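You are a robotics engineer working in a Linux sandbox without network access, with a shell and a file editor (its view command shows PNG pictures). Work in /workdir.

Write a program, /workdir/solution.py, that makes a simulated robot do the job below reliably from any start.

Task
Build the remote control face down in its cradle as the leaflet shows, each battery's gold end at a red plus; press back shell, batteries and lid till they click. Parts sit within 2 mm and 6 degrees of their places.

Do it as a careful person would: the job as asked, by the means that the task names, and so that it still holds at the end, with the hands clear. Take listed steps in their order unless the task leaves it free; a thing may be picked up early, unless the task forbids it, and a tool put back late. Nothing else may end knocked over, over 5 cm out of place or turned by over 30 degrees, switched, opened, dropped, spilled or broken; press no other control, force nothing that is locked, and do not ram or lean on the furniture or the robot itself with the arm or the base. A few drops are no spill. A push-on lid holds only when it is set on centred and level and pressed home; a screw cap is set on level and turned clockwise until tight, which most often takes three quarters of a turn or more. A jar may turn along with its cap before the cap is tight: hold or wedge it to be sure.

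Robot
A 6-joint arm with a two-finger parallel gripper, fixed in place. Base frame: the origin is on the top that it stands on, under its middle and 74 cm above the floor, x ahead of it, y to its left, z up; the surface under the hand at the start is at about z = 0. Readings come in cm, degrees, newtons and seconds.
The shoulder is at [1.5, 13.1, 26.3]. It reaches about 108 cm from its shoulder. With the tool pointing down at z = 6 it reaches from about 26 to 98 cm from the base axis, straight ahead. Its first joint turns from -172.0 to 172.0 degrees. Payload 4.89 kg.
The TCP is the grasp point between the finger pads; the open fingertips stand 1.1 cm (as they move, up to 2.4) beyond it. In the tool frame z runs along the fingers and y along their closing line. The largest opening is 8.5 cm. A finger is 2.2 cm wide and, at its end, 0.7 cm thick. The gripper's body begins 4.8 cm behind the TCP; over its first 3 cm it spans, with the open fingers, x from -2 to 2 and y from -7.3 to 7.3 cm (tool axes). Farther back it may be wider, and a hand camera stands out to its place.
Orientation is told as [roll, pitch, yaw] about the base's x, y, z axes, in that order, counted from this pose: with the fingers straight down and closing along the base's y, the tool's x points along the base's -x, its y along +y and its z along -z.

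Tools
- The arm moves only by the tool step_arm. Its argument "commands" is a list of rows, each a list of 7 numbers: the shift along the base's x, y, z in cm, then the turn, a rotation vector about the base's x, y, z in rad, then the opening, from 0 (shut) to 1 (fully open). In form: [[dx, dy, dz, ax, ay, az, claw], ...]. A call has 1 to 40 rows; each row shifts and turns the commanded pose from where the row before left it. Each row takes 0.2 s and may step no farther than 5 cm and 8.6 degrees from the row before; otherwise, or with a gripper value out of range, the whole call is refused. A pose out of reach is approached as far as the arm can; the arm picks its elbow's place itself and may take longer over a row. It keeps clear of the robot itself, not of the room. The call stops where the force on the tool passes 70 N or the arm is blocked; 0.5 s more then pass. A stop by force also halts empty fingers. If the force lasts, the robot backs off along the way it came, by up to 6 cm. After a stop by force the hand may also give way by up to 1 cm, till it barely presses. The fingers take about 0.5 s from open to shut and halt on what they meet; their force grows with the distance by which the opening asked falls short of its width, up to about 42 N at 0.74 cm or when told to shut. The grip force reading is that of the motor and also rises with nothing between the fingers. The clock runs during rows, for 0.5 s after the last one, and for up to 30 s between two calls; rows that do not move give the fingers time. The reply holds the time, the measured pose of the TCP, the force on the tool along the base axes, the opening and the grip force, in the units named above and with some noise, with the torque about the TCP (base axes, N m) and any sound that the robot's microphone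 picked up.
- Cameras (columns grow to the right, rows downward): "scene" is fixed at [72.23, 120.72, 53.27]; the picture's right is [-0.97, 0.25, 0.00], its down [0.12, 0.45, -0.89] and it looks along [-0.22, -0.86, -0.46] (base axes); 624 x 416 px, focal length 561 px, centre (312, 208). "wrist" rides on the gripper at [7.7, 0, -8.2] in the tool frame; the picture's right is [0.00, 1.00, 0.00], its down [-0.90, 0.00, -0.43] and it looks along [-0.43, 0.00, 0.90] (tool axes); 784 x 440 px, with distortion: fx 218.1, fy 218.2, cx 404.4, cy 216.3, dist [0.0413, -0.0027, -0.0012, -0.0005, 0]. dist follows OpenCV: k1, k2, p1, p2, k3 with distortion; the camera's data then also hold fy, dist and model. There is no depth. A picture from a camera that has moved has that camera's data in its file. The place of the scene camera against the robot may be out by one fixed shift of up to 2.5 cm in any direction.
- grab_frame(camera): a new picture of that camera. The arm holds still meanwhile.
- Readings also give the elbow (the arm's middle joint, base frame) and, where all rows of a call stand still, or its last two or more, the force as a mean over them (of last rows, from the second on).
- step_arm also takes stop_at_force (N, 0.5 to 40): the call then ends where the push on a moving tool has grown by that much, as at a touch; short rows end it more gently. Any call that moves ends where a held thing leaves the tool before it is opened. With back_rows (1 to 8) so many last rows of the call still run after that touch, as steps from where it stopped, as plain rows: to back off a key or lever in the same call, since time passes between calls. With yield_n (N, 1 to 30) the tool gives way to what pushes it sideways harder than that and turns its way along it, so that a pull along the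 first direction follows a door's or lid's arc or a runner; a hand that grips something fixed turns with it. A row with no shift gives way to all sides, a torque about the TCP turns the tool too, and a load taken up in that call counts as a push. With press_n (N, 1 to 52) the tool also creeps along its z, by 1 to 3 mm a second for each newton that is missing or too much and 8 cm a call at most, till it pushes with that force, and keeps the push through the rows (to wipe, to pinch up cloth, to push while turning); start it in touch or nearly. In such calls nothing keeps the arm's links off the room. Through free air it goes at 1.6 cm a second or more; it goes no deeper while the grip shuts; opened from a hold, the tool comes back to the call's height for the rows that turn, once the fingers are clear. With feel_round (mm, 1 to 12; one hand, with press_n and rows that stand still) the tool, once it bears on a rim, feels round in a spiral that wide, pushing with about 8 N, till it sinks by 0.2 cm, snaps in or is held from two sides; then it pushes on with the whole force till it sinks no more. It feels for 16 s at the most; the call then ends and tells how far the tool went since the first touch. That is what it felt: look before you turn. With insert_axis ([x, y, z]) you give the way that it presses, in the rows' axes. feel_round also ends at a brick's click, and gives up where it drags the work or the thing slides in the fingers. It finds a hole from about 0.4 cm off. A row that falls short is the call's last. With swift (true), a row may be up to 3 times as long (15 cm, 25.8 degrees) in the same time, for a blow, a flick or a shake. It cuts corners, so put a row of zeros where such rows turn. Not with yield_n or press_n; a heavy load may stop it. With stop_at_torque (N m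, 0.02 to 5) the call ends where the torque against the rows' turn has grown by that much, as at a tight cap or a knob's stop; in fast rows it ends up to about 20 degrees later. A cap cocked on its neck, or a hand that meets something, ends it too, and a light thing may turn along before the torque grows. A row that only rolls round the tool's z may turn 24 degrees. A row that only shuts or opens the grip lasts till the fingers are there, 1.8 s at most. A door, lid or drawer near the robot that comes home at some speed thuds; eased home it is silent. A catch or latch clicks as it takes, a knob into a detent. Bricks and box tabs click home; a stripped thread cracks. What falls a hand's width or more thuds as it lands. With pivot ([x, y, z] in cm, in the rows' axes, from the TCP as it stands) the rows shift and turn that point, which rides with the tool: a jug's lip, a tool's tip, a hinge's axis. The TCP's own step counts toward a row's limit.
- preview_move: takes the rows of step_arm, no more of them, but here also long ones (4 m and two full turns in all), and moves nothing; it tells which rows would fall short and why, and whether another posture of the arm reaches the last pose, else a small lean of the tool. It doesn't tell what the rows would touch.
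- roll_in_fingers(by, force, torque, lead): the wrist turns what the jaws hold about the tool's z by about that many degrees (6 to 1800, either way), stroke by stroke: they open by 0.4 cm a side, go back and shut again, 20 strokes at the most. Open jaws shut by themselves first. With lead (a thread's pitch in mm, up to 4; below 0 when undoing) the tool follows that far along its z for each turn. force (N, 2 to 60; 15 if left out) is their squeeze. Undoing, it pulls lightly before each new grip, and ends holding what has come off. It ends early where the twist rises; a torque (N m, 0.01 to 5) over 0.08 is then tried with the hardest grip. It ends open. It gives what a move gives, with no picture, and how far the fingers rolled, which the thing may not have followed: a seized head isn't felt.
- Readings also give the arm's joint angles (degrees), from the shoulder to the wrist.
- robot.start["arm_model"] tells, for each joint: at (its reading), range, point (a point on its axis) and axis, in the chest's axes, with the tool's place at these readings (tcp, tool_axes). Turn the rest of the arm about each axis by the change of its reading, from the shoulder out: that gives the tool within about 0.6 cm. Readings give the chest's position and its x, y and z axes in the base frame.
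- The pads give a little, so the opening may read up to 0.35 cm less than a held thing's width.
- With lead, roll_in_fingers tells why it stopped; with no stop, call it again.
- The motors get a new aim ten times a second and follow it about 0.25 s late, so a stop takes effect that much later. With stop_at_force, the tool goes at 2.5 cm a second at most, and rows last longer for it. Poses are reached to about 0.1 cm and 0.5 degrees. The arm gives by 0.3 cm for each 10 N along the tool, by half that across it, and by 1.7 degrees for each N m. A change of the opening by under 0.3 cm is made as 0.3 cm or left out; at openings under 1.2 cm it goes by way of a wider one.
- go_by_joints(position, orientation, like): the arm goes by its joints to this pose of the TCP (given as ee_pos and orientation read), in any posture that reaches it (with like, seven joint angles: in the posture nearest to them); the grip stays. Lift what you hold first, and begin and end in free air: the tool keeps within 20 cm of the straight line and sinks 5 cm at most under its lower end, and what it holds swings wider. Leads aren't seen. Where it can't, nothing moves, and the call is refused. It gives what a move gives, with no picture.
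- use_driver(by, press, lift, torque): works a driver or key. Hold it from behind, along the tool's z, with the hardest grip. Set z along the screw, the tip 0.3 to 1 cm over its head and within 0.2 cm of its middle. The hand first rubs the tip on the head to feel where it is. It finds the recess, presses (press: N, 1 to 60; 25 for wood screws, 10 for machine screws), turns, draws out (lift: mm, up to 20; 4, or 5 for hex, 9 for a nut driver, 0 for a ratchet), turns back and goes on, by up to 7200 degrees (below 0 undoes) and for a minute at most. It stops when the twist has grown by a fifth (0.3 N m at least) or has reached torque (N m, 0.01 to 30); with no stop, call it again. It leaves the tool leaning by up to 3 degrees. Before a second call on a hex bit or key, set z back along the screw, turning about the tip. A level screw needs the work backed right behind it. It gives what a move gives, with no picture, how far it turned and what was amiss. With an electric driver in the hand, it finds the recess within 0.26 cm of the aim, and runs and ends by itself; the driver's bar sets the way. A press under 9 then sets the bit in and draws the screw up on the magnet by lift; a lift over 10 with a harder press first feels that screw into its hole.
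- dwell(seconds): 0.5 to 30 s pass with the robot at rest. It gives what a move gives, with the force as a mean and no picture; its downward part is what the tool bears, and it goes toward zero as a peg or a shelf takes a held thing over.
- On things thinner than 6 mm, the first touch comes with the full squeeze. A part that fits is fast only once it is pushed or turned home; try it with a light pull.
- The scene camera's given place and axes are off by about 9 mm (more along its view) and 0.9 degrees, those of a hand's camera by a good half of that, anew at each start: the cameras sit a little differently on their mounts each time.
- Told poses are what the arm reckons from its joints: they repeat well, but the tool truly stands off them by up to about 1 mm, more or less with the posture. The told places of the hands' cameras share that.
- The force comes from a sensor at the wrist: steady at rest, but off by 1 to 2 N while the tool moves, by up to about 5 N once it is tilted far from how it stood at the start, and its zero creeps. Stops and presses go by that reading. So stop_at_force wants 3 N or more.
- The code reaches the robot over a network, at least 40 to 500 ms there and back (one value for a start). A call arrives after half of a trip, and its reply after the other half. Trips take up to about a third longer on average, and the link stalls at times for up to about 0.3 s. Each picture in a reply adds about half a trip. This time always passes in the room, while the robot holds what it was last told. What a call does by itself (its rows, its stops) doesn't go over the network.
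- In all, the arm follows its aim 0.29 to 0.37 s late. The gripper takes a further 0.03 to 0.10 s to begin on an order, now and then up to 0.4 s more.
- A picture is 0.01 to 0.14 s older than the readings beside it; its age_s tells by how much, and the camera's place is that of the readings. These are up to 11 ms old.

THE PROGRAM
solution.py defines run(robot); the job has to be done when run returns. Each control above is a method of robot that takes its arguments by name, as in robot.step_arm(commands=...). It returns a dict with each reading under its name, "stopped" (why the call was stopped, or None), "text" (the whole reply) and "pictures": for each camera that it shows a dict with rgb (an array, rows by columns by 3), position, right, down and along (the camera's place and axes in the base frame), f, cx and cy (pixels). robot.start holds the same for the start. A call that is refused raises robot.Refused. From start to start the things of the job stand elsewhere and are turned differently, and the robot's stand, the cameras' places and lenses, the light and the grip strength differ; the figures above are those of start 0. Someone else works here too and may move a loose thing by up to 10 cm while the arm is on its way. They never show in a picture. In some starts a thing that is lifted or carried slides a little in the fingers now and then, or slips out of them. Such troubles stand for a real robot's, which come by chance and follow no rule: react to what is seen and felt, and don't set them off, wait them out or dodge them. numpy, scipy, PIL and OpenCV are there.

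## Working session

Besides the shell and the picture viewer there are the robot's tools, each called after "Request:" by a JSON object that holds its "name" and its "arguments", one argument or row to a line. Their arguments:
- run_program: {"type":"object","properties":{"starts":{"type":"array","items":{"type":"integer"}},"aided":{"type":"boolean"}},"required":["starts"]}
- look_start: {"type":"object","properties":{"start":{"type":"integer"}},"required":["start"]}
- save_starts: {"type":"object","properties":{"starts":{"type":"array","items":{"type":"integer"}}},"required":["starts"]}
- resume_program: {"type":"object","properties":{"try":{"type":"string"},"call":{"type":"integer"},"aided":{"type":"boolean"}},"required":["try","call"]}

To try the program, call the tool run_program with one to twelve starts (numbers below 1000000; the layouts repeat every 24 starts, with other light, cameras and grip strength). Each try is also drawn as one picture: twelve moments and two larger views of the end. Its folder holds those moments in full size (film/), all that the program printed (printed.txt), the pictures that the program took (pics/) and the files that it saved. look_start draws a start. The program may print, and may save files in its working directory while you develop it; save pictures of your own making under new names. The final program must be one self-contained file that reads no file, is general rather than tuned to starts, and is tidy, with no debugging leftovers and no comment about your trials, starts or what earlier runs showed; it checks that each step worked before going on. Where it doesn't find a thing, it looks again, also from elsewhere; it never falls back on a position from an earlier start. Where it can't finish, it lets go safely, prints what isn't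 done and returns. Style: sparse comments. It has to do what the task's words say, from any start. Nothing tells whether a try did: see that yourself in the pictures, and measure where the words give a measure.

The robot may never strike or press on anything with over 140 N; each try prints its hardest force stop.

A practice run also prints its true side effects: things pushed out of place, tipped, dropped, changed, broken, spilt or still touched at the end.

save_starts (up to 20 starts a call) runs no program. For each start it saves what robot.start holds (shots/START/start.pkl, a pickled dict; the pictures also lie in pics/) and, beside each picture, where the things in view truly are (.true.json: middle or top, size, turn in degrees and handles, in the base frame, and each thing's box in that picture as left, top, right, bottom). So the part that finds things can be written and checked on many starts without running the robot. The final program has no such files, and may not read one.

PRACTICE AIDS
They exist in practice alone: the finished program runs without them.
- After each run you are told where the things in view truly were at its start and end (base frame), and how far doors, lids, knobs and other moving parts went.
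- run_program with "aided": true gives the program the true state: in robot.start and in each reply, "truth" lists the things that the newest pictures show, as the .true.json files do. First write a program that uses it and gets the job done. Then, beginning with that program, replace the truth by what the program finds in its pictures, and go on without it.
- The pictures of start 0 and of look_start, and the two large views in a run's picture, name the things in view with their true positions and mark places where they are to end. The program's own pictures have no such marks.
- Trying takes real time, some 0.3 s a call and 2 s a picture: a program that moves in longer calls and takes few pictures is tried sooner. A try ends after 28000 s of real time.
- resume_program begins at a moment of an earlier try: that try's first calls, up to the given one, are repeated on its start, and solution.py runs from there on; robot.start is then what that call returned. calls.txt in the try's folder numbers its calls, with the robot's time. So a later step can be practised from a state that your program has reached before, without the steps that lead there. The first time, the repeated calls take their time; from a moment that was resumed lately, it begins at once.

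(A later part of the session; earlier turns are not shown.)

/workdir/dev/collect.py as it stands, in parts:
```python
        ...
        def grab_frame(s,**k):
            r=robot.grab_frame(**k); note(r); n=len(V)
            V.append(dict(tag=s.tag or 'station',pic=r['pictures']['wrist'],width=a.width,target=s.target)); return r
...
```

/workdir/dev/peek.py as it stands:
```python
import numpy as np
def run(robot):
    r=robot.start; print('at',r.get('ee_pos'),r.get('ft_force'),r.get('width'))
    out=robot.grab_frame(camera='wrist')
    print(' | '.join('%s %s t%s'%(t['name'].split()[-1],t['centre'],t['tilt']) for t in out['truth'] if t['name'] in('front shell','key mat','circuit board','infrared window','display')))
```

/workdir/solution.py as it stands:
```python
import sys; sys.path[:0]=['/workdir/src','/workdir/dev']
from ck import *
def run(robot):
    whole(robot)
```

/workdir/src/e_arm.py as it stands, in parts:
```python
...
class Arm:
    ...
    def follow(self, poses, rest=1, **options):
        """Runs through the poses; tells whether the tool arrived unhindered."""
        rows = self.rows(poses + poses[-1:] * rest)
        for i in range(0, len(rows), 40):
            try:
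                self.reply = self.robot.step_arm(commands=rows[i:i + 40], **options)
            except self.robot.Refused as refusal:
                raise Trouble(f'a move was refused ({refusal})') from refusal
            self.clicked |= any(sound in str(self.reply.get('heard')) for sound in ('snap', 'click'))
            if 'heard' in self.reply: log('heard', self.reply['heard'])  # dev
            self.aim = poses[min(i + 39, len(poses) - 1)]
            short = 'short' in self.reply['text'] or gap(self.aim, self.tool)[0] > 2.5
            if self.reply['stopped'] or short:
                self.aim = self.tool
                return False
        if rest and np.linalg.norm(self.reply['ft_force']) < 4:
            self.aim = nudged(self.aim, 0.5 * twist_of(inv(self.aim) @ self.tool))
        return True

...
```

Request:
{"name": "run_program", "arguments": {
  "starts": [92,96,97,98,99,100,101,103,107,111,114,115],
  "aided": true
}}

```text
start 92: the program ran to its end; ended at 1442 s after 678 calls; force stops 0; side effects: none; picture: runs/060_start92/film.png
truly, at the start (base frame, cm): front shell middle [85.1, 51.4, 1.8], turned 141.0 degrees; display frame middle [72.4, 36.9, 1.7], turned -137.0 degrees; display middle [67.0, 42.0, 1.7], turned -132.0 degrees; key mat middle [25.4, 20.6, 0.4], turned -146.0 degrees; temperature rocker middle [31.8, 28.5, 0.4], turned -42.0 degrees; power key middle [45.7, 42.9, 0.4], turned -43.0 degrees; infrared window middle [49.5, 7.1, 0.6], turned 86.0 degrees; circuit board middle [46.1, 16.6, 2.1], turned -137.0 degrees; back shell middle [81.9, 45.7, 0.8], turned -144.0 degrees; black battery middle [34.0, 27.4, 0.5], turned 134.0 degrees; black battery middle [29.7, 11.5, 1.1], turned 171.0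 degrees; battery lid middle [40.9, 7.4, 1.7], turned -135.0 degrees; remote control leaflet middle [65.2, 5.0, 13.3], turned -135.0 degrees; parts board middle [40.4, 15.1, 0.8], turned -135.0 degrees
truly, at the end (base frame, cm): front shell middle [52.3, 26.9, 2.2], turned -135.0 degrees; back shell middle [52.3, 26.9, 3.0], turned -135.0 degrees; battery lid middle [49.1, 30.1, 3.7], turned -134.0 degrees; parts board middle [64.9, 36.9, 0.8], turned -134.0 degrees; parts board middle [40.3, 15.1, 0.8], turned -135.0 degrees; remote control leaflet middle [65.2, 5.0, 13.3], turned -135.0 degrees; clogged filter middle [25.7, 1.8, 0.8], turned -45.0 degrees
The remote control is built.

start 96: the program ran to its end; ended at 977 s after 622 calls; force stops 0; side effects: none; picture: runs/060_start96/film.png
truly, at the start (base frame, cm): front shell middle [54.9, 52.3, 0.6], turned 115.0 degrees; display frame middle [75.5, 41.1, 1.7], turned -138.0 degrees; display middle [70.2, 46.4, 1.7], turned -133.0 degrees; key mat middle [49.6, -0.7, 0.4], turned -86.0 degrees; temperature rocker middle [45.6, 42.7, 0.4], turned -23.0 degrees; power key middle [86.7, 50.7, 0.4], turned 141.0 degrees; infrared window middle [29.1, 20.0, 0.6], turned 19.0 degrees; circuit board middle [50.6, 15.6, 2.1], turned -144.0 degrees; back shell middle [74.5, 57.9, 0.8], turned -119.0 degrees; black battery middle [40.7, 15.6, 1.5], turned 28.0 degrees; black battery middle [34.6, 29.8, 0.5], turned 65.0 degrees; battery lid middle [44.3, 7.2, 1.7], turned -142.0 degrees; parts board middle [44.7, 14.8, 0.8], turned -142.0 degrees; clogged filter middle [29.3, 5.4, 0.8], turned -45.0 degrees; black thumb nut middle [19.4, -2.4, 5.0], turned -135.0 degrees; parts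 board middle [68.0, 41.3, 0.8], turned -135.0 degrees
truly, at the end (base frame, cm): front shell middle [55.8, 30.5, 2.2], turned -135.0 degrees; back shell middle [55.8, 30.5, 3.0], turned -135.0 degrees; battery lid middle [52.6, 33.6, 3.7], turned -135.0 degrees; parts board middle [68.0, 41.3, 0.8], turned -135.0 degrees; parts board middle [44.7, 14.8, 0.8], turned -142.0 degrees; remote control leaflet middle [76.6, 12.1, 13.3], turned -129.0 degrees; clogged filter middle [29.3, 5.4, 0.8], turned -45.0 degrees
The remote control is built.

start 97: the program ran to its end; ended at 1334 s after 801 calls; force stops 0; side effects: none; picture: runs/060_start97/film.png
truly, at the start (base frame, cm): front shell middle [79.0, -22.9, 1.2], turned 162.0 degrees; display frame middle [73.2, -22.5, 1.7], turned 173.0 degrees; display middle [73.8, -15.0, 1.7], turned 178.0 degrees; key mat middle [23.9, -22.4, 0.9], turned 14.0 degrees; temperature rocker middle [49.7, -5.6, 0.4], turned -84.0 degrees; power key middle [54.6, 2.7, 0.4], turned -95.0 degrees; infrared window middle [58.3, -1.3, 0.6], turned -159.0 degrees; circuit board middle [38.8, -17.5, 2.1], turned -170.0 degrees; back shell middle [92.0, -10.8, 0.8], turned 171.0 degrees; black battery middle [30.2, -15.3, 1.5], turned -168.0 degrees; black battery middle [24.5, -32.4, 0.5], turned -178.0 degrees; battery lid middle [29.5, -22.4, 1.7], turned -168.0 degrees
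truly, at the end (base frame, cm): front shell middle [51.0, -17.9, 2.2], turned -180.0 degrees; back shell middle [51.0, -17.9, 3.0], turned -180.0 degrees; battery lid middle [51.0, -13.5, 3.7], turned -180.0 degrees; parts board middle [68.4, -16.6, 0.8], turned 176.0 degrees; parts board middle [33.1, -15.6, 0.8], turned -168.0 degrees; remote control leaflet middle [52.1, -47.7, 13.3], turned 175.0 degrees; clogged filter middle [14.5, -16.9, 0.8], turned -90.0 degrees
The remote control is built.

start 98: the program ran to its end; ended at 1100 s after 647 calls; force stops 0; side effects: none; picture: runs/060_start98/film.png
truly, at the start (base frame, cm): front shell middle [64.6, 31.0, 2.0], turned 64.0 degrees; display frame middle [75.9, 25.7, 1.7], turned -142.0 degrees; display middle [71.0, 31.3, 1.8], turned -137.0 degrees; key mat middle [47.7, 36.6, 0.4], turned -173.0 degrees; temperature rocker middle [56.9, 23.9, 0.9], turned 124.0 degrees; power key middle [65.9, 25.9, 1.2], turned 57.0 degrees; infrared window middle [41.9, 23.8, 0.6], turned 24.0 degrees; circuit board middle [51.0, 2.7, 2.1], turned -140.0 degrees; back shell middle [78.5, 42.9, 0.8], turned 58.0 degrees; black battery middle [30.8, 13.1, 0.5], turned -132.0 degrees; black battery middle [34.3, 3.1, 1.3], turned -103.0 degrees; battery lid middle [45.3, -6.2, 1.7], turned -138.0 degrees; parts board middle [45.1, 1.4, 0.8], turned -138.0 degrees; clogged filter middle [29.3, -8.8, 0.8], turned -45.0 degrees; remote control leaflet middle [69.0, -10.1, 13.3], turned -144.0 degrees; black thumb nut middle [19.4, -16.6, 5.0], turned -135.0 degrees
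truly, at the end (base frame, cm): front shell middle [55.8, 16.3, 2.2], turned -135.0 degrees; back shell middle [55.8, 16.3, 3.0], turned -135.0 degrees; battery lid middle [52.7, 19.5, 3.7], turned -135.0 degrees; parts board middle [68.4, 26.4, 0.8], turned -139.0 degrees; parts board middle [45.1, 1.4, 0.8], turned -138.0 degrees; remote control leaflet middle [69.0, -10.1, 13.3], turned -144.0 degrees; clogged filter middle [29.3, -8.8, 0.8], turned -45.0 degrees
The remote control is built.

start 99: the program ran to its end; ended at 1418 s after 707 calls; force stops 0; side effects: none; picture: runs/060_start99/film.png
truly, at the start (base frame, cm): front shell middle [83.5, 38.6, 2.0], turned -136.0 degrees; display frame middle [79.5, 33.0, 1.7], turned -136.0 degrees; display middle [73.9, 38.1, 1.7], turned -131.0 degrees; key mat middle [51.2, 37.8, 0.4], turned -136.0 degrees; temperature rocker middle [59.3, 46.6, 0.4], turned 153.0 degrees; power key middle [78.7, 21.4, 0.4], turned 42.0 degrees; infrared window middle [44.1, 27.6, 0.6], turned 62.0 degrees; circuit board middle [52.3, 5.9, 2.1], turned -132.0 degrees; back shell middle [89.9, 44.3, 0.8], turned -44.0 degrees; black battery middle [31.0, 17.3, 0.5], turned 98.0 degrees; black battery middle [38.4, 0.9, 1.4], turned -118.0 degrees; battery lid middle [47.9, -3.7, 1.7], turned -130.0 degrees; remote control leaflet middle [80.9, 1.3, 13.3], turned -126.0 degrees; parts board middle [46.7, 3.8, 0.8], turned -130.0 degrees; clogged filter middle [32.8, -5.2, 0.8], turned -45.0 degrees; filter cassette leaflet middle [37.7, -41.9, 13.3], turned -135.0 degrees
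truly, at the end (base frame, cm): front shell middle [59.4, 19.9, 2.2], turned -135.0 degrees; back shell middle [59.4, 19.9, 3.0], turned -135.0 degrees; battery lid middle [56.2, 23.0, 3.7], turned -135.0 degrees; parts board middle [71.9, 32.9, 0.8], turned -133.0 degrees; parts board middle [46.7, 3.8, 0.8], turned -130.0 degrees; remote control leaflet middle [80.9, 1.3, 13.3], turned -126.0 degrees; clogged filter middle [32.8, -5.2, 0.8], turned -45.0 degrees
The remote control is built.

start 100: the program ran to its end; ended at 1075 s after 663 calls; force stops 0; side effects: none; picture: runs/060_start100/film.png
truly, at the start (base frame, cm): front shell middle [47.6, 42.9, 1.1], turned 127.0 degrees; display frame middle [78.8, 31.5, 1.7], turned -138.0 degrees; display middle [73.5, 36.8, 1.7], turned -133.0 degrees; key mat middle [43.7, 35.2, 0.4], turned -121.0 degrees; temperature rocker middle [67.1, 24.2, 1.2], turned 33.0 degrees; power key middle [68.3, 43.7, 0.8], turned -105.0 degrees; infrared window middle [35.8, 17.0, 0.6], turned -83.0 degrees; circuit board middle [53.5, 9.0, 2.1], turned -138.0 degrees; back shell middle [86.9, 46.8, 0.8], turned -89.0 degrees; black battery middle [38.6, 23.2, 0.5], turned 82.0 degrees; black battery middle [31.1, 25.8, 0.5], turned 171.0 degrees; battery lid middle [48.1, -0.1, 1.7], turned -136.0 degrees
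truly, at the end (base frame, cm): front shell middle [59.4, 19.9, 2.2], turned -135.0 degrees; back shell middle [59.4, 19.9, 3.0], turned -135.0 degrees; battery lid middle [56.2, 23.0, 3.7], turned -135.0 degrees; parts board middle [71.2, 31.8, 0.8], turned -135.0 degrees; parts board middle [47.7, 7.6, 0.8], turned -136.0 degrees; remote control leaflet middle [84.4, 6.7, 13.3], turned -120.0 degrees; clogged filter middle [32.8, -5.2, 0.8], turned -45.0 degrees
The remote control is built.

start 101: the program ran to its end; ended at 1016 s after 646 calls; force stops 0; side effects: none; picture: runs/060_start101/film.png
truly, at the start (base frame, cm): front shell middle [43.3, 48.5, 1.0], turned -142.0 degrees; display frame middle [67.3, 41.9, 1.7], turned -134.0 degrees; display middle [61.7, 46.9, 1.7], turned -129.0 degrees; key mat middle [39.8, 32.0, 0.4], turned 144.0 degrees; temperature rocker middle [83.7, 28.3, 0.4], turned 107.0 degrees; power key middle [68.6, 18.2, 0.4], turned 165.0 degrees; infrared window middle [35.3, 22.3, 0.6], turned -11.0 degrees; circuit board middle [52.9, 10.5, 2.1], turned -125.0 degrees; back shell middle [87.7, 43.7, 0.8], turned -91.0 degrees; black battery middle [38.9, 10.6, 1.3], turned 126.0 degrees; black battery middle [32.7, 31.6, 0.5], turned -130.0 degrees; battery lid middle [49.7, 0.5, 1.7], turned -123.0 degrees; parts board middle [47.6, 7.8, 0.8], turned -123.0 degrees; clogged filter middle [29.3, -1.7, 0.8], turned -45.0 degrees; black thumb nut middle [19.4, -9.5, 5.0], turned -135.0 degrees; remote control leaflet middle [74.2, -0.3, 13.3], turned -137.0 degrees
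truly, at the end (base frame, cm): front shell middle [55.8, 23.4, 2.2], turned -135.0 degrees; back shell middle [55.8, 23.4, 3.0], turned -135.0 degrees; battery lid middle [52.7, 26.6, 3.7], turned -135.0 degrees; parts board middle [59.8, 41.6, 0.8], turned -131.0 degrees; parts board middle [47.6, 7.8, 0.8], turned -123.0 degrees; remote control leaflet middle [74.2, -0.3, 13.3], turned -137.0 degrees; clogged filter middle [29.3, -1.7, 0.8], turned -45.0 degrees
The remote control is built.

start 103: the program ran to its end; ended at 1113 s after 650 calls; force stops 0; side effects: none; picture: runs/060_start103/film.png
truly, at the start (base frame, cm): front shell middle [57.3, 24.2, 2.2], turned 127.0 degrees; display frame middle [71.7, 31.5, 1.7], turned -138.0 degrees; display middle [66.4, 36.8, 1.7], turned -133.0 degrees; key mat middle [30.4, 23.7, 0.4], turned -46.0 degrees; temperature rocker middle [43.6, 36.5, 0.4], turned -42.0 degrees; power key middle [45.3, 44.0, 0.4], turned -99.0 degrees; infrared window middle [46.8, -0.9, 0.6], turned 45.0 degrees; circuit board middle [46.1, 9.5, 2.1], turned -137.0 degrees; back shell middle [84.2, 43.9, 0.8], turned -55.0 degrees; black battery middle [36.3, 12.1, 1.3], turned -61.0 degrees; black battery middle [37.6, -8.9, 0.5], turned -38.0 degrees; battery lid middle [40.9, 0.3, 1.7], turned -135.0 degrees; remote control leaflet middle [63.7, -3.6, 13.3], turned -140.0 degrees; clogged filter middle [25.7, -5.2, 0.8], turned -45.0 degrees; black thumb nut middle [15.8, -13.0, 5.0], turned -135.0 degrees; parts board middle [40.4, 8.0, 0.8], turned -135.0 degrees
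truly, at the end (base frame, cm): front shell middle [52.3, 19.9, 2.2], turned -135.0 degrees; back shell middle [52.3, 19.9, 3.0], turned -135.0 degrees; battery lid middle [49.1, 23.0, 3.7], turned -135.0 degrees; parts board middle [64.1, 31.7, 0.8], turned -135.0 degrees; parts board middle [40.4, 8.0, 0.8], turned -135.0 degrees; remote control leaflet middle [63.7, -3.6, 13.3], turned -140.0 degrees; clogged filter middle [25.7, -5.2, 0.8], turned -45.0 degrees
The remote control is built.

start 107: the program ran to its end; ended at 1272 s after 730 calls; force stops 0; side effects: none; picture: runs/060_start107/film.png
truly, at the start (base frame, cm): front shell middle [75.4, 54.1, 2.2], turned -56.0 degrees; display frame middle [76.4, 32.7, 1.7], turned -135.0 degrees; display middle [70.8, 37.7, 1.7], turned -130.0 degrees; key mat middle [41.9, 17.1, 1.2], turned -136.0 degrees; temperature rocker middle [62.8, 43.6, 0.4], turned 136.0 degrees; power key middle [84.8, 44.7, 0.4], turned 14.0 degrees; infrared window middle [47.8, -5.6, 0.6], turned -3.0 degrees; circuit board middle [48.7, 10.1, 2.1], turned -138.0 degrees; back shell middle [69.3, 55.6, 0.8], turned -101.0 degrees; black battery middle [44.1, 28.0, 0.5], turned -168.0 degrees; black battery middle [22.8, 17.1, 0.5], turned 149.0 degrees; battery lid middle [43.4, 1.0, 1.7], turned -136.0 degrees; remote control leaflet middle [74.0, -0.7, 13.3], turned -128.0 degrees; parts board middle [42.9, 8.6, 0.8], turned -136.0 degrees; parts board middle [68.8, 32.5, 0.8], turned -132.0 degrees; clogged filter middle [29.3, -1.7, 0.8], turned -45.0 degrees
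truly, at the end (base frame, cm): front shell middle [55.8, 23.4, 2.2], turned -135.0 degrees; back shell middle [55.8, 23.4, 3.0], turned -135.0 degrees; battery lid middle [52.7, 26.6, 3.7], turned -135.0 degrees; parts board middle [68.8, 32.5, 0.8], turned -132.0 degrees; parts board middle [42.9, 8.6, 0.8], turned -136.0 degrees; remote control leaflet middle [74.0, -0.7, 13.3], turned -128.0 degrees; clogged filter middle [29.3, -1.7, 0.8], turned -45.0 degrees
The remote control is built.

start 111: the program ran to its end; ended at 1522 s after 808 calls; force stops 0; side effects: none; picture: runs/060_start111/film.png
truly, at the start (base frame, cm): front shell middle [74.1, 46.7, 1.4], turned -103.0 degrees; display frame middle [82.6, 34.7, 1.7], turned -137.0 degrees; display middle [77.2, 39.9, 1.7], turned -132.0 degrees; key mat middle [43.1, 35.6, 0.4], turned -32.0 degrees; temperature rocker middle [68.1, 30.3, 1.2], turned 145.0 degrees; power key middle [52.5, 33.7, 0.4], turned -9.0 degrees; infrared window middle [44.0, -0.5, 0.6], turned -84.0 degrees; circuit board middle [57.2, 11.2, 2.1], turned -141.0 degrees; back shell middle [77.0, 60.8, 0.8], turned 3.0 degrees; black battery middle [46.2, 9.7, 1.3], turned -145.0 degrees; black battery middle [32.6, 10.1, 0.5], turned 0.0 degrees; battery lid middle [51.4, 2.4, 1.7], turned -139.0 degrees; black thumb nut middle [26.4, -9.5, 5.0], turned -135.0 degrees; clogged filter middle [36.3, -1.7, 0.8], turned -45.0 degrees; filter cassette leaflet middle [41.2, -38.4, 13.3], turned -135.0 degrees; grille middle [19.4, -16.6, 3.9], turned -135.0 degrees
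truly, at the end (base frame, cm): front shell middle [62.9, 23.4, 2.2], turned -135.0 degrees; back shell middle [62.9, 23.4, 3.0], turned -135.0 degrees; battery lid middle [59.7, 26.6, 3.7], turned -135.0 degrees; parts board middle [75.0, 34.7, 0.8], turned -134.0 degrees; parts board middle [51.4, 10.1, 0.8], turned -139.0 degrees; remote control leaflet middle [85.3, 3.8, 13.3], turned -127.0 degrees; clogged filter middle [36.3, -1.7, 0.8], turned -45.0 degrees
The remote control is built.

start 114: the program ran to its end; ended at 1152 s after 634 calls; force stops 0; side effects: none; picture: runs/060_start114/film.png
truly, at the start (base frame, cm): front shell middle [56.4, 30.0, 1.6], turned 84.0 degrees; display frame middle [71.7, 24.5, 1.7], turned -138.0 degrees; display middle [66.4, 29.8, 1.7], turned -133.0 degrees; key mat middle [40.4, 25.2, 0.4], turned -17.0 degrees; temperature rocker middle [59.2, 39.6, 0.4], turned -6.0 degrees; power key middle [72.0, 44.6, 0.4], turned -175.0 degrees; infrared window middle [27.1, 19.2, 0.4], turned -103.0 degrees; circuit board middle [38.0, 9.4, 2.1], turned -122.0 degrees; back shell middle [84.1, 37.3, 0.8], turned -79.0 degrees; black battery middle [38.1, 3.2, 1.3], turned -96.0 degrees; black battery middle [38.1, -14.5, 0.5], turned -176.0 degrees; battery lid middle [35.4, -0.8, 1.7], turned -120.0 degrees; parts board middle [64.1, 24.7, 0.8], turned -135.0 degrees; parts board middle [32.8, 6.4, 0.8], turned -120.0 degrees; remote control leaflet middle [68.6, -11.9, 13.3], turned -142.0 degrees
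truly, at the end (base frame, cm): front shell middle [52.3, 12.8, 2.3], turned -135.0 degrees; back shell middle [52.3, 12.8, 3.1], turned -135.0 degrees; battery lid middle [49.1, 16.0, 3.8], turned -135.0 degrees; parts board middle [64.1, 24.7, 0.8], turned -135.0 degrees; parts board middle [32.8, 6.4, 0.8], turned -120.0 degrees; remote control leaflet middle [68.6, -11.9, 13.3], turned -142.0 degrees; clogged filter middle [25.7, -12.3, 0.8], turned -45.0 degrees
The remote control is built.

start 115: the program ran to its end; ended at 1213 s after 686 calls; force stops 0; side effects: none; picture: runs/060_start115/film.png
truly, at the start (base frame, cm): front shell middle [73.1, 42.6, 0.6], turned 128.0 degrees; display frame middle [70.6, 25.3, 1.7], turned -136.0 degrees; display middle [65.1, 30.5, 1.7], turned -131.0 degrees; key mat middle [42.9, 34.5, 0.4], turned 141.0 degrees; temperature rocker middle [49.3, 24.4, 0.7], turned -136.0 degrees; power key middle [60.7, 24.6, 1.2], turned 125.0 degrees; infrared window middle [38.4, 20.2, 0.6], turned -101.0 degrees; circuit board middle [46.1, 2.4, 2.1], turned -137.0 degrees; back shell middle [83.2, 27.9, 0.8], turned -139.0 degrees; black battery middle [30.5, -7.4, 0.5], turned -138.0 degrees; black battery middle [27.3, 15.0, 0.5], turned -173.0 degrees; battery lid middle [40.9, -6.7, 1.7], turned -135.0 degrees
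truly, at the end (base frame, cm): front shell middle [52.3, 12.8, 2.2], turned -135.0 degrees; back shell middle [52.3, 12.8, 3.0], turned -135.0 degrees; battery lid middle [49.1, 16.0, 3.7], turned -135.0 degrees; parts board middle [63.0, 25.3, 0.8], turned -133.0 degrees; parts board middle [40.4, 0.9, 0.8], turned -135.0 degrees; remote control leaflet middle [64.7, -14.7, 13.3], turned -126.0 degrees; clogged filter middle [25.7, -12.3, 0.8], turned -45.0 degrees
The remote control is built.
```

```bash
cd /workdir; cat > dev/A <<'E'
#!/usr/bin/env python3
"""A [run] : parts that the AUDIT line shows out of place"""
import sys,glob,os,re
runs=sorted(glob.glob('/workdir/runs/*')); n=sys.argv[1] if len(sys.argv)>1 else os.path.basename(runs[-1])[:3]
Z=dict(frame=2.0,display=2.1,rocker=1.8,key=1.8,mat=1.8,window=2.4,board=2.7,shell=3.0,lid=3.9,bat=3.1)
for r in sorted(glob.glob(f'/workdir/runs/{n}_*')):
    L=[l for l in open(r+'/log.txt') if l.startswith('AUDIT')]
    if not L: print(r[-9:],'no audit'); continue
    bad=[]; items=L[-1][6:].strip().split(' | ')
    for it in items:
        w=it.split(); x,y,z,a=float(w[1]),float(w[2]),float(w[3][1:]),float(w[4][1:]); t=float(w[5][1:]) if len(w)>5 else 0
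        if w[0]=='bat': ok=abs(abs(x)-.7)<.15 and abs(y)<.25
        else: ok=max(abs(x),abs(y))<.15 and (abs(a)<3 or w[0] in('frame','rocker','key') and abs(a)>177)
        if not ok or abs(z-Z[w[0]])>.05 or t>1: bad.append(it)
    if bad or len(items)!=11: print(r.split('start')[-1],len(items),bad)
E
chmod +x dev/A; W=420 dev/S; dev/A
```

```text
92(L20) [key_mat] shift; [infrared_window] stuck .54; [back_shell] T: has slipped out; stuck .29; [second_battery] shift; [battery_lid] END;
96(L0) [power_key] shift; [battery_lid] END;
97(L1) [front_shell] T: has slipped out; [key_mat] shift; T: has slipped out; shift; T: has slipped out; T: has slipped out; [circuit_board] review display True; review rocker True; review power key True; review key mat True; review infrared window True; [second_battery] shift; [battery_lid] coax (.02 .90 .00 y0.9 t0.0) -.02; END;
98(L2) [rocker] shift; [back_shell] stuck .22; [second_battery] shift; [battery_lid] END;
99(L3) [front_shell] shift; T: has slipped out; shift; T: has slipped out; [display] T: has slipped out; [battery_lid] coax (-.03 .17 .00 y0.3 t0.0) -.01; END;
100(L4) [display_frame] stuck .21; coax (.09 -.24 .00 y1.1 t0.0) -.15; [power_key] shift; [back_shell] stuck .25; [battery_lid] END;
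101(L5) [power_key] T: has moved; near .84 (74.87 16.80 1.00 y0.0 t180.0); [second_battery] coax (.00 .22 .00 y0.2 t0.0) -.12; [battery_lid] END;
103(L7) [infrared_window] shift; [back_shell] T: has moved; [battery_lid] END;
107(L11) [rocker] shift; shift; [back_shell] coax (.01 .00 .00 y0.1 t0.0) -.19; [second_battery] shift; [battery_lid] END;
111(L15) [power_key] SLID .29 [.00 .79 .00] [.00 .00 -.16]; [key_mat] T: has slipped out; coax (.04 -.23 .00 y0.0 t0.0) -.01; coax (.09 -.29 .00 y-.2 t0.0) .00; coax (.03 -.30 .00 y-.0 t0.0) -.01; shift; [circuit_board] review display True; review rocker True; review power key True; review key mat True; review infrared window True; [back_shell] T: has slipped out; stuck .34; [battery_lid] END;
114(L18) [infrared_window] shift; [battery_lid] coax (.09 .16 .00 y-.2 t0.0) -.02; END;
115(L19) [rocker] shift; [back_shell] stuck .23; [first_battery] shift; [second_battery] shift; T: has slipped out; coax (-.10 .15 .00 y0.7 t0.0) -.09; [battery_lid] END;
114 11 ['frame 0 -.1 z2.1 y0 t0', 'display 0 -.1 z2.2 y-1 t0', 'rocker .1 0 z1.9 y-180 t0', 'key 0 0 z1.9 y0 t0', 'mat 0 .3 z1.6 y0 t0', 'window 0 -.1 z2.5 y-1 t0', 'board 0 -.1 z2.8 y0 t0', 'shell 0 0 z3.1 y0 t0', 'bat .7 .1 z3.2 y1']
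```

```bash
cd /workdir; dev/L 060_start114 | sed -n '/checkpoint key_mat/,/checkpoint first_battery/p' | grep -v "^at grip\|^inspect\|^take\|^outw\|^shift" | cut -c1-110 | tr '\n' ';'; echo; a=$(grep "checkpoint key_mat" runs/060_start114/log.txt | awk '{print $NF}'); awk -v a=$a '$1>a+15 && $1<a+60' runs/060_start114/texts.txt | cut -c1-40 | sed 's/\["joints.*//; s/grab_frame.*/G/; s/step_arm/S/; s/stopped.*/T/' | tr -s ' ' | tr '\n' ';'
```

```text
== checkpoint key_mat call 259;ground .03;gripped 5.59 5.60 10.20 [.90 -.30 .60];hold .13 [.00 .01 .32] [-.03 -.02 .00] 5.59 10.50 # 22 # 23;put (-.03 -.02 .94 y-.2 t0.2) [1.30 -.30 -.20];sighted .49 (.04 .02 .00 y-.1 t0.0) # 24;touch .01;== checkpoint infrared_window call 299;ground .07;gripped 2.76 2.78 16.00 [1.30 -.50 2.70];gripped .79 .78 42.70 [.80 .20 .40];hold -.06 [.00 .00 -.73] [-.05 .01 .00] .79 42.60 # 28 # 29;put (-.03 .05 .03 y0.1 t0.2) [-.50 -.20 3.70];sighted .65 (-.05 .07 .00 y-.3 t0.0) # 30;touch -.02;== checkpoint circuit_board call 379;gripped 1.20 1.18 23.60 [.10 .00 .30];hold .42 [.00 .00 -.08] [-.04 -.01 .00] 1.20 23.50 # 32 # 33;put (.03 -.02 .19 y-.0 t0.3) [.20 -.10 -.20];sighted .76 (.04 -.04 .00 y0.2 t0.0) # 34;touch -.02;touch -.01;sighted .68 (-.06 .04 .00 y-.6 t0.0) # 35;touch .00;== checkpoint back_shell call 434;gripped 5.47 5.48 16.50 [-.60 -.30 2.90];hold .62 [.00 .00 -.16] [-.01 .00 .00] 5.47 16.00 # 37 # 38;put (-.02 .02 .21 y0.1 t0.2) [.20 -.10 .20];sighted .79 (-.03 .04 .00 y0.1 t0.0) # 39;touch .10;press 15 -.05;press 30 -.08;heard snap;press 42 -.19;touch .00;plus [[-.34 -.02] [-.02 -.41]];== checkpoint first_battery call 483;
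275 S T;276 S ;277 S ;278 S ;279 S ;280 S ;281 G;282 S ;283 S ;284 S ;285 G;286 S ;287 S ;288 S ;289 S ;290 S ;291 G;292 S ;293 G;294 S ;295 G;296 S ;297 S ;298 S T;299 S ;300 S ;301 G;302 S ;303 G;304 S ;305 G;306 S ;307 G;308 S ;309 G;310 S ;311 G;312 S ;313 S ;314 G;315 S ;316 G;317 S ;318 G;
```

```bash
cd /workdir; dev/L 060_start114 | sed -n '/checkpoint first_battery/,$p' | grep -v "^at grip\|^take\|^outw\|^shift\|^hold\|^grip\|AUD" | cut -c1-110 | tr '\n' ';'; echo; awk '$1>455 && $1<486' runs/060_start114/texts.txt | cut -c1-40 | sed 's/\["joints.*//; s/grab_frame.*/G/; s/step_arm/S/; s/stopped.*/T/' | tr -s ' ' | tr '\n' ';'; ls runs/060_start114/pics | tail -3; ls runs/060_start114/pics | grep -c true
```

```text
== checkpoint first_battery call 483;inspect first battery .73 (38.06 -14.50 .51 y-176.1 t0.0) # 40;put (.01 -.01 1.19 y-.3 t0.2) [.80 .50 -.30];sighted .59 (-.01 .19 .00 y-.0 t0.0) # 43;touch .44;heard snap;press 15 -.44;touch .03;== checkpoint second_battery call 529;inspect second battery .74 (38.12 3.29 1.31 y-96.4 t25.6) # 44;put (-.04 .02 1.11 y-.2 t0.1) [-.40 -.10 .90];sighted .58 (.15 .33 .00 y-.0 t0.0) # 47;touch .53;heard snap;press 15 -.47;touch .09;== checkpoint battery_lid call 572;inspect battery lid .87 (35.41 -.81 1.61 y-119.6 t1.3) # 48;put (-.01 .01 .53 y0.0 t0.1) [-.50 -.10 .70];sighted .34 (.06 .17 .00 y-.2 t0.0) # 51;inspect battery lid .34 (49.18 15.90 3.85 y-135.8 t5.0) # 52;touch -.21;!coax (.09 .16 .00 y-.2 t0.0) -.02;sighted .26 (.04 .07 .00 y-1.1 t0.0) # 53;touch .17;press 15 -.07;heard snap;press 30 -.20;touch .07;END;
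456 G;457 S ;458 S ;459 S T;460 G;461 S ;462 S ;463 S ;464 S ;465 S ;466 G;467 S ;468 G;469 S ;470 G;471 S ;472 S ;473 S T;474 S ;475 S ;476 S heard: snap ;477 S ;478 S ;479 S ;480 S T;481 S ;482 S ;483 G;484 S ;485 G;669_wrist.png
671_wrist.json
671_wrist.png
0
```

```bash
cd /workdir; cp dev/peek.py solution.py; awk '$1>500 && $1<572' runs/060_start114/texts.txt | cut -c1-40 | sed 's/\["joints.*//; s/grab_frame.*/G/; s/step_arm/S/; s/stopped.*/T/' | tr -s ' ' | grep -v "S $" | tr '\n' ';'
```

```text
505 G;510 G;516 G;518 G;520 G;523 S T;524 S heard: snap ;528 S T;531 G;533 G;535 G;537 G;539 G;541 G;543 G;550 G;553 G;559 G;561 G;563 G;566 S T;567 S heard: snap ;571 S T;
```

Request:
{"name": "resume_program", "arguments": {
  "try": "060_start114",
  "call": 520,
  "aided": true
}}

```text
start 114: the program ran to its end; ended at 952 s after 1 calls; force stops 0; side effects: none; picture: runs/061_start114/film.png
truly, at the start (base frame, cm): front shell middle [56.4, 30.0, 1.6], turned 84.0 degrees; display frame middle [71.7, 24.5, 1.7], turned -138.0 degrees; display middle [66.4, 29.8, 1.7], turned -133.0 degrees; key mat middle [40.4, 25.2, 0.4], turned -17.0 degrees; temperature rocker middle [59.2, 39.6, 0.4], turned -6.0 degrees; power key middle [72.0, 44.6, 0.4], turned -175.0 degrees; infrared window middle [27.1, 19.2, 0.4], turned -103.0 degrees; circuit board middle [38.0, 9.4, 2.1], turned -122.0 degrees; back shell middle [84.1, 37.3, 0.8], turned -79.0 degrees; black battery middle [38.1, 3.2, 1.3], turned -96.0 degrees; black battery middle [38.1, -14.5, 0.5], turned -176.0 degrees; battery lid middle [35.4, -0.8, 1.7], turned -120.0 degrees; parts board middle [64.1, 24.7, 0.8], turned -135.0 degrees; parts board middle [32.8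, 6.4, 0.8], turned -120.0 degrees; remote control leaflet middle [68.6, -11.9, 13.3], turned -142.0 degrees
truly, at the end (base frame, cm): front shell middle [52.3, 12.8, 2.2], turned -135.0 degrees; back shell middle [52.3, 12.8, 3.0], turned -135.0 degrees; black battery middle [38.1, 3.3, 1.3], turned -96.0 degrees; black battery middle [49.5, 16.6, 3.6], turned 45.0 degrees; battery lid middle [35.4, -0.8, 1.7], turned -120.0 degrees; parts board middle [32.8, 6.4, 0.8], turned -120.0 degrees; parts board middle [64.1, 24.7, 0.8], turned -135.0 degrees; clogged filter middle [25.7, -12.3, 0.8], turned -45.0 degrees; remote control leaflet middle [68.6, -11.9, 13.3], turned -142.0 degrees
at [44.72, 21.42, 9.73] [0.8, -0.4, -0.2] 8.52
shell [52.3, 12.8, 2.2] t0 | display [55.8, 9.3, 2.1] t0 | mat [52.3, 12.8, 1.8] t0 | window [57.8, 7.4, 2.4] t0 | board [53.6, 11.6, 2.7] t0
```

Request:
{"name": "resume_program", "arguments": {
  "try": "060_start114",
  "call": 529,
  "aided": true
}}

```text
start 114: the program ran to its end; ended at 970 s after 1 calls; force stops 0; side effects: none; picture: runs/062_start114/film.png
truly, at the start (base frame, cm): front shell middle [56.4, 30.0, 1.6], turned 84.0 degrees; display frame middle [71.7, 24.5, 1.7], turned -138.0 degrees; display middle [66.4, 29.8, 1.7], turned -133.0 degrees; key mat middle [40.4, 25.2, 0.4], turned -17.0 degrees; temperature rocker middle [59.2, 39.6, 0.4], turned -6.0 degrees; power key middle [72.0, 44.6, 0.4], turned -175.0 degrees; infrared window middle [27.1, 19.2, 0.4], turned -103.0 degrees; circuit board middle [38.0, 9.4, 2.1], turned -122.0 degrees; back shell middle [84.1, 37.3, 0.8], turned -79.0 degrees; black battery middle [38.1, 3.2, 1.3], turned -96.0 degrees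; black battery middle [38.1, -14.5, 0.5], turned -176.0 degrees; battery lid middle [35.4, -0.8, 1.7], turned -120.0 degrees; parts board middle [64.1, 24.7, 0.8], turned -135.0 degrees; parts board middle [32.8, 6.4, 0.8], turned -120.0 degrees; remote control leaflet middle [68.6, -11.9, 13.3], turned -142.0 degrees
truly, at the end (base frame, cm): front shell middle [52.3, 12.8, 2.2], turned -135.0 degrees; back shell middle [52.3, 12.8, 3.0], turned -135.0 degrees; black battery middle [38.1, 3.3, 1.3], turned -96.0 degrees; black battery middle [49.5, 16.6, 3.1], turned 45.0 degrees; battery lid middle [35.4, -0.8, 1.7], turned -120.0 degrees; parts board middle [64.1, 24.7, 0.8], turned -135.0 degrees; parts board middle [32.8, 6.4, 0.8], turned -120.0 degrees; remote control leaflet middle [68.6, -11.9, 13.3], turned -142.0 degrees; clogged filter middle [25.7, -12.3, 0.8], turned -45.0 degrees
at [49.39, 16.28, 9.43] [1.1, 0.5, -0.2] 0.0
shell [52.3, 12.8, 2.2] t0
```

Request:
{"name": "resume_program", "arguments": {
  "try": "060_start114",
  "call": 553,
  "aided": true
}}

```text
start 114: the program ran to its end; ended at 1009 s after 1 calls; force stops 0; side effects: rc back is still touched; rc cell0 is still touched; picture: runs/063_start114/film.png
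truly, at the start (base frame, cm): front shell middle [56.4, 30.0, 1.6], turned 84.0 degrees; display frame middle [71.7, 24.5, 1.7], turned -138.0 degrees; display middle [66.4, 29.8, 1.7], turned -133.0 degrees; key mat middle [40.4, 25.2, 0.4], turned -17.0 degrees; temperature rocker middle [59.2, 39.6, 0.4], turned -6.0 degrees; power key middle [72.0, 44.6, 0.4], turned -175.0 degrees; infrared window middle [27.1, 19.2, 0.4], turned -103.0 degrees; circuit board middle [38.0, 9.4, 2.1], turned -122.0 degrees; back shell middle [84.1, 37.3, 0.8], turned -79.0 degrees; black battery middle [38.1, 3.2, 1.3], turned -96.0 degrees; black battery middle [38.1, -14.5, 0.5], turned -176.0 degrees; battery lid middle [35.4, -0.8, 1.7], turned -120.0 degrees; parts board middle [64.1, 24.7, 0.8], turned -135.0 degrees; parts board middle [32.8, 6.4, 0.8], turned -120.0 degrees; remote control leaflet middle [68.6, -11.9, 13.3], turned -142.0 degrees
truly, at the end (base frame, cm): front shell middle [52.3, 12.8, 2.3], turned -135.0 degrees; back shell middle [52.3, 12.8, 3.1], turned -135.0 degrees; black battery middle [48.6, 15.5, 4.2], turned -135.0 degrees; black battery middle [49.5, 16.6, 3.1], turned 45.0 degrees; battery lid middle [35.4, -0.8, 1.7], turned -120.0 degrees; parts board middle [64.1, 24.7, 0.8], turned -135.0 degrees; parts board middle [32.8, 6.4, 0.8], turned -120.0 degrees; remote control leaflet middle [68.6, -11.9, 13.3], turned -142.0 degrees; clogged filter middle [25.7, -12.3, 0.8], turned -45.0 degrees
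at [48.61, 15.49, 6.23] [-0.3, -0.2, 1.1] 1.01
shell [52.3, 12.8, 2.3] t1
```

Request:
{"name": "resume_program", "arguments": {
  "try": "060_start114",
  "call": 550,
  "aided": true
}}

```text
start 114: the program ran to its end; ended at 1005 s after 1 calls; force stops 0; side effects: rc cell0 is still touched; picture: runs/064_start114/film.png
truly, at the start (base frame, cm): front shell middle [56.4, 30.0, 1.6], turned 84.0 degrees; display frame middle [71.7, 24.5, 1.7], turned -138.0 degrees; display middle [66.4, 29.8, 1.7], turned -133.0 degrees; key mat middle [40.4, 25.2, 0.4], turned -17.0 degrees; temperature rocker middle [59.2, 39.6, 0.4], turned -6.0 degrees; power key middle [72.0, 44.6, 0.4], turned -175.0 degrees; infrared window middle [27.1, 19.2, 0.4], turned -103.0 degrees; circuit board middle [38.0, 9.4, 2.1], turned -122.0 degrees; back shell middle [84.1, 37.3, 0.8], turned -79.0 degrees; black battery middle [38.1, 3.2, 1.3], turned -96.0 degrees; black battery middle [38.1, -14.5, 0.5], turned -176.0 degrees; battery lid middle [35.4, -0.8, 1.7], turned -120.0 degrees; parts board middle [64.1, 24.7, 0.8], turned -135.0 degrees; parts board middle [32.8, 6.4, 0.8], turned -120.0 degrees; remote control leaflet middle [68.6, -11.9, 13.3], turned -142.0 degrees
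truly, at the end (base frame, cm): front shell middle [52.3, 12.8, 2.2], turned -135.0 degrees; back shell middle [52.3, 12.8, 3.0], turned -135.0 degrees; black battery middle [48.5, 15.5, 6.1], turned -135.0 degrees; black battery middle [49.5, 16.6, 3.1], turned 45.0 degrees; battery lid middle [35.4, -0.8, 1.7], turned -120.0 degrees; parts board middle [32.8, 6.4, 0.8], turned -120.0 degrees; parts board middle [64.1, 24.7, 0.8], turned -135.0 degrees; remote control leaflet middle [68.6, -11.9, 13.3], turned -142.0 degrees; clogged filter middle [25.7, -12.3, 0.8], turned -45.0 degrees
at [48.52, 15.52, 8.15] [1.2, -0.1, -0.2] 1.01
shell [52.3, 12.8, 2.2] t0
```

```bash
cd /workdir; cat > solution.py <<'E'
import numpy as np
def run(robot):
    rng=np.random.default_rng(0); c=.75/8.5; r=robot.start; z=r['ee_pos'][2]; fs=[]
    def go(to,n=2):
        nonlocal z
        r=robot.step_arm(commands=[[0,0,to-z,0,0,0,c]]+[[0,0,0,0,0,0,c]]*n); z=to; return r
    go(7)
    for k in range(120):
        go(6.5,1); r=go(rng.uniform(6.12,6.27),12); fs.append((r['ee_pos'][2],round(r['ft_force'][2],1)))
        if k%4==3:
            t={t['name']:t for t in robot.grab_frame(camera='wrist')['truth']}
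            if t.get('front shell',{'centre':[0,0,2.2]})['centre'][2]>2.25: print('EVENT',k,fs[-6:]); return
    print('none',sorted(fs)[::12])
E
```

```text
(no output)
```

Request:
{"name": "resume_program", "arguments": {
  "try": "060_start114",
  "call": 550,
  "aided": true
}}

```text
start 114: the program ran to its end; ended at 1574 s after 262 calls; force stops 0; side effects: rc back is still touched; rc cell0 is still touched; picture: runs/065_start114/film.png
truly, at the start (base frame, cm): front shell middle [56.4, 30.0, 1.6], turned 84.0 degrees; display frame middle [71.7, 24.5, 1.7], turned -138.0 degrees; display middle [66.4, 29.8, 1.7], turned -133.0 degrees; key mat middle [40.4, 25.2, 0.4], turned -17.0 degrees; temperature rocker middle [59.2, 39.6, 0.4], turned -6.0 degrees; power key middle [72.0, 44.6, 0.4], turned -175.0 degrees; infrared window middle [27.1, 19.2, 0.4], turned -103.0 degrees; circuit board middle [38.0, 9.4, 2.1], turned -122.0 degrees; back shell middle [84.1, 37.3, 0.8], turned -79.0 degrees; black battery middle [38.1, 3.2, 1.3], turned -96.0 degrees; black battery middle [38.1, -14.5, 0.5], turned -176.0 degrees; battery lid middle [35.4, -0.8, 1.7], turned -120.0 degrees; parts board middle [64.1, 24.7, 0.8], turned -135.0 degrees; parts board middle [32.8, 6.4, 0.8], turned -120.0 degrees; remote control leaflet middle [68.6, -11.9, 13.3], turned -142.0 degrees
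truly, at the end (base frame, cm): front shell middle [52.2, 12.8, 2.3], turned -135.0 degrees; back shell middle [52.2, 12.8, 3.1], turned -135.0 degrees; black battery middle [48.6, 15.6, 4.2], turned -136.0 degrees; black battery middle [49.4, 16.6, 3.1], turned 45.0 degrees; battery lid middle [35.4, -0.8, 1.7], turned -120.0 degrees; parts board middle [64.1, 24.7, 0.8], turned -135.0 degrees; parts board middle [32.8, 6.4, 0.8], turned -120.0 degrees; remote control leaflet middle [68.6, -11.9, 13.3], turned -142.0 degrees; clogged filter middle [25.7, -12.3, 0.8], turned -45.0 degrees
EVENT 115 [(6.23, 0.3), (6.18, 2.2), (6.27, 0.1), (6.19, 0.7), (6.22, 0.4), (6.25, 1.2)]
```

```bash
cd /workdir; for r in runs/047_* runs/053_* runs/060_*; do echo -n "${r##*start}: "; sed -n '/checkpoint back_shell/,/checkpoint first_b/p' $r/log.txt | grep "^hold\|^!stuck\|^\[\|^put\|^sighted\|^at grip\|^press" | sed 's/stopped.*//; s/ None//; s/^hold [-.0-9]* \[[^]]*\] \(\[[^]]*\]\).*/h\1/; s/^put (\([^)]*\)).*/p(\1)/; s/^sighted [.0-9]* (\([^ ]* [^ ]*\) .00 \([^ ]*\).*/s(\1 \2)/; s/^press \([0-9]*\).*/\1/; s/^at grip /g/' | tr '\n' ' ' | cut -c1-170; echo; done | grep -v "^$"
```

```text
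72: g[.01 .00 -.01] g[.02 -.09 -.01] h[.02 .02 -.01] !stuck .25 [-.13 -.12 -.22] p(.07 -.01 .09 y-.9 t1.2) s(.05 .00 y0.5) 15 30 42 52 s(-.04 -.01 y0.2) 15 30 42 52 s(.00 -.0
73: g[.01 .01 -.02] h[.03 .01 .00] !stuck .22 [-.16 -.05 -.19]  p(.13 .10 .10 y0.7 t0.8) s(.11 .04 y-.1) 15 30 42 
74: g[-.04 .03 .01] h[.03 .00 .00] !stuck .21 [.05 .08 -.04]  p(-.11 .04 .28 y0.6 t0.8) s(-.09 .02 y0.6) s(.02 -.06 y-.1) 15 30 
75: g[-.12 .04 -.02] h[-.01 -.01 -.04] p(-.02 .01 .30 y0.3 t0.6) s(-.01 .03 y0.5) s(.03 -.06 y-.2) 15 30 
76: g[-.03 -.07 .00] h[.01 .02 .04] p(-.02 .01 .26 y-.0 t0.5) s(-.02 .04 y-.1) 15 30 42 
77: g[-.06 .03 -.02] h[-.02 .02 -.06] p(-.03 .03 .30 y0.0 t0.3) s(-.04 .04 y0.3) s(.03 .06 y-.1) 15 30 
79: g[-.04 -.06 -.02] h[.03 .00 .00] p(-.05 .04 .22 y0.0 t0.1) s(-.06 .02 y0.0) 15 30 
80: g[-.03 .01 -.03] g[.02 -.01 .03] h[.01 .00 .00] p(-.02 .01 .30 y0.0 t0.5) s(-.03 .01 y0.1) s(.08 .02 y-.0) 15 30 42 
83: g[-.01 -.04 .03] h[.00 -.01 .00] p(-.01 -.01 .13 y-.1 t0.2) s(-.01 .01 y-.0) 15 30 42 
90: g[-.02 -.05 .01] h[.03 .02 .00] p(-.03 -.01 .22 y0.0 t0.1) s(-.04 .00 y0.0) 15 30 
91: g[-.06 -.03 -.01] h[-.01 .01 .00] p(-.03 .02 .16 y-.2 t0.1) s(-.07 .03 y0.1) 15 30 
93: g[-.01 .00 -.03] h[-.02 -.02 .00] !stuck .28 [.05 .10 -.21]  p(-.05 -.12 .20 y0.0 t0.7) s(-.02 -.09 y-.0) 15 30 
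104: g[-.01 .01 .00] h[.00 -.01 .00] p(-.01 .01 .15 y-.1 t0.2) s(-.01 .00 y-.1) 15 30 
78: g[-.03 .03 .02] h[.03 .02 .00] !stuck .26 [-.01 -.13 -.14]  p(.07 .12 .23 y-.6 t0.7) s(.07 .09 y-.1) 15 30 
81: g[.01 .01 -.01] h[-.01 .00 .00] !stuck .23 [-.11 -.01 -.24]  p(.00 -.05 .10 y-2.3 t1.0) s(.01 .03 y-.6) 15 30 
82: g[.08 -.01 .03] h[.03 .01 .00] p(-.04 .04 .17 y-.2 t0.2) s(-.05 .03 y-.1) 15 30 42 
84: g[.02 -.02 .02] h[-.02 -.01 .00] !stuck .27 [.04 -.11 -.19]  p(.06 .09 .16 y0.0 t0.6) s(.08 .05 y-.4) 15 30 
85: g[-.07 -.05 -.01] h[.00 .00 -.01] !stuck .30 [-.13 -.15 -.32]  p(.10 .03 .09 y0.6 t1.0) s(.11 -.05 y-.0) 15 30 42 
86: g[.04 .06 -.03] h[.02 -.01 .00] p(-.02 .01 .21 y0.2 t0.2) s(-.03 .00 y0.3) 15 30 
88: g[-.03 .00 -.02] h[.01 .01 -.02] !stuck .20 [-.08 -.14 .03]  p(.09 .07 .33 y-.1 t1.0) s(.08 .08 y0.2) 15 30 
89: g[.04 -.05 .03] h[-.01 .03 -.03] !stuck .43 [-.07 .16 -.30]  p(-.07 -.12 .23 y-.3 t0.5) s(-.05 -.11 y-.2) s(.04 -.09 y-.3) s(.01 -.11 y-.2) s(.03 -.11 y-.2) 15 30 42 
92: 
94: g[-.02 -.09 -.03] h[-.01 .00 -.05] p(.03 .01 .18 y0.1 t0.2) s(.02 .00 y-.2) 15 30 
95: g[.04 -.01 -.04] h[.08 -.02 .36] !stuck .24 [-.07 -.15 -.04]  p(.11 .08 .31 y1.1 t0.7) s(.11 .04 y-.1) 15 30 
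100: g[.00 .05 .02] h[.00 .00 -.02] !stuck .25 [-.09 -.12 -.14]  p(.11 .04 .19 y-.3 t0.7) s(.10 .04 y-.2) 15 30 
101: g[.02 .04 -.03] h[.05 -.02 .00] p(-.05 .04 .31 y-.2 t0.6) s(-.05 .03 y-.1) 15 30 
103: g[.02 .00 .03] h[.03 -.01 .00] p(-.04 .02 .16 y-.1 t0.3) s(-.02 .04 y-.3) 15 30 
107: g[-.09 .00 .03] h[.08 .03 .00] p(.01 .07 .30 y-.2 t0.4) s(.00 -.03 y0.2) s(.04 .00 y-.2) 15 30 
111: g[-.02 -.03 .00] g[.02 -.04 .02] h[.03 .00 -.02] !stuck .34 [-.21 .03 .02]  p(.07 -.11 .45 y-.6 t0.7) s(.07 -.05 y-.1) 15 30 
114: g[.01 -.04 -.01] h[-.01 .00 .00] p(-.02 .02 .21 y0.1 t0.2) s(-.03 .04 y0.1) 15 30 42 
115: g[-.01 .01 .01] h[-.01 .01 .00] !stuck .23 [-.01 -.08 -.15]  p(.05 .07 .18 y-.2 t0.5) s(.05 .05 y-.2) 15 30 42 
92: g[-.01 -.01 .02] g[.00 .00 .05] h[-.01 .01 .00] !stuck .29 [-.09 -.13 -.14]  p(.11 .06 .23 y-.1 t1.1) s(.09 .01 y-.0) 15 30 
96: g[-.03 .00 .02] h[-.04 .00 .00] p(-.06 -.02 .19 y-.1 t0.1) s(-.07 .04 y0.1) 15 30 42 
97: g[.04 .00 .02] h[.00 .01 .00] p(-.04 .01 .14 y-.3 t0.1) s(-.01 .01 y-.4) 15 30 
98: g[-.04 -.07 .01] h[.03 -.01 .00] !stuck .22 [-.03 -.12 -.20]  p(.08 .05 .12 y0.2 t0.6) s(.08 .06 y0.1) 15 30 
99: g[-.03 .02 -.01] h[-.02 .00 .04] p(-.03 .03 .26 y-.2 t0.1) s(-.01 .06 y0.0) 15 30 
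```

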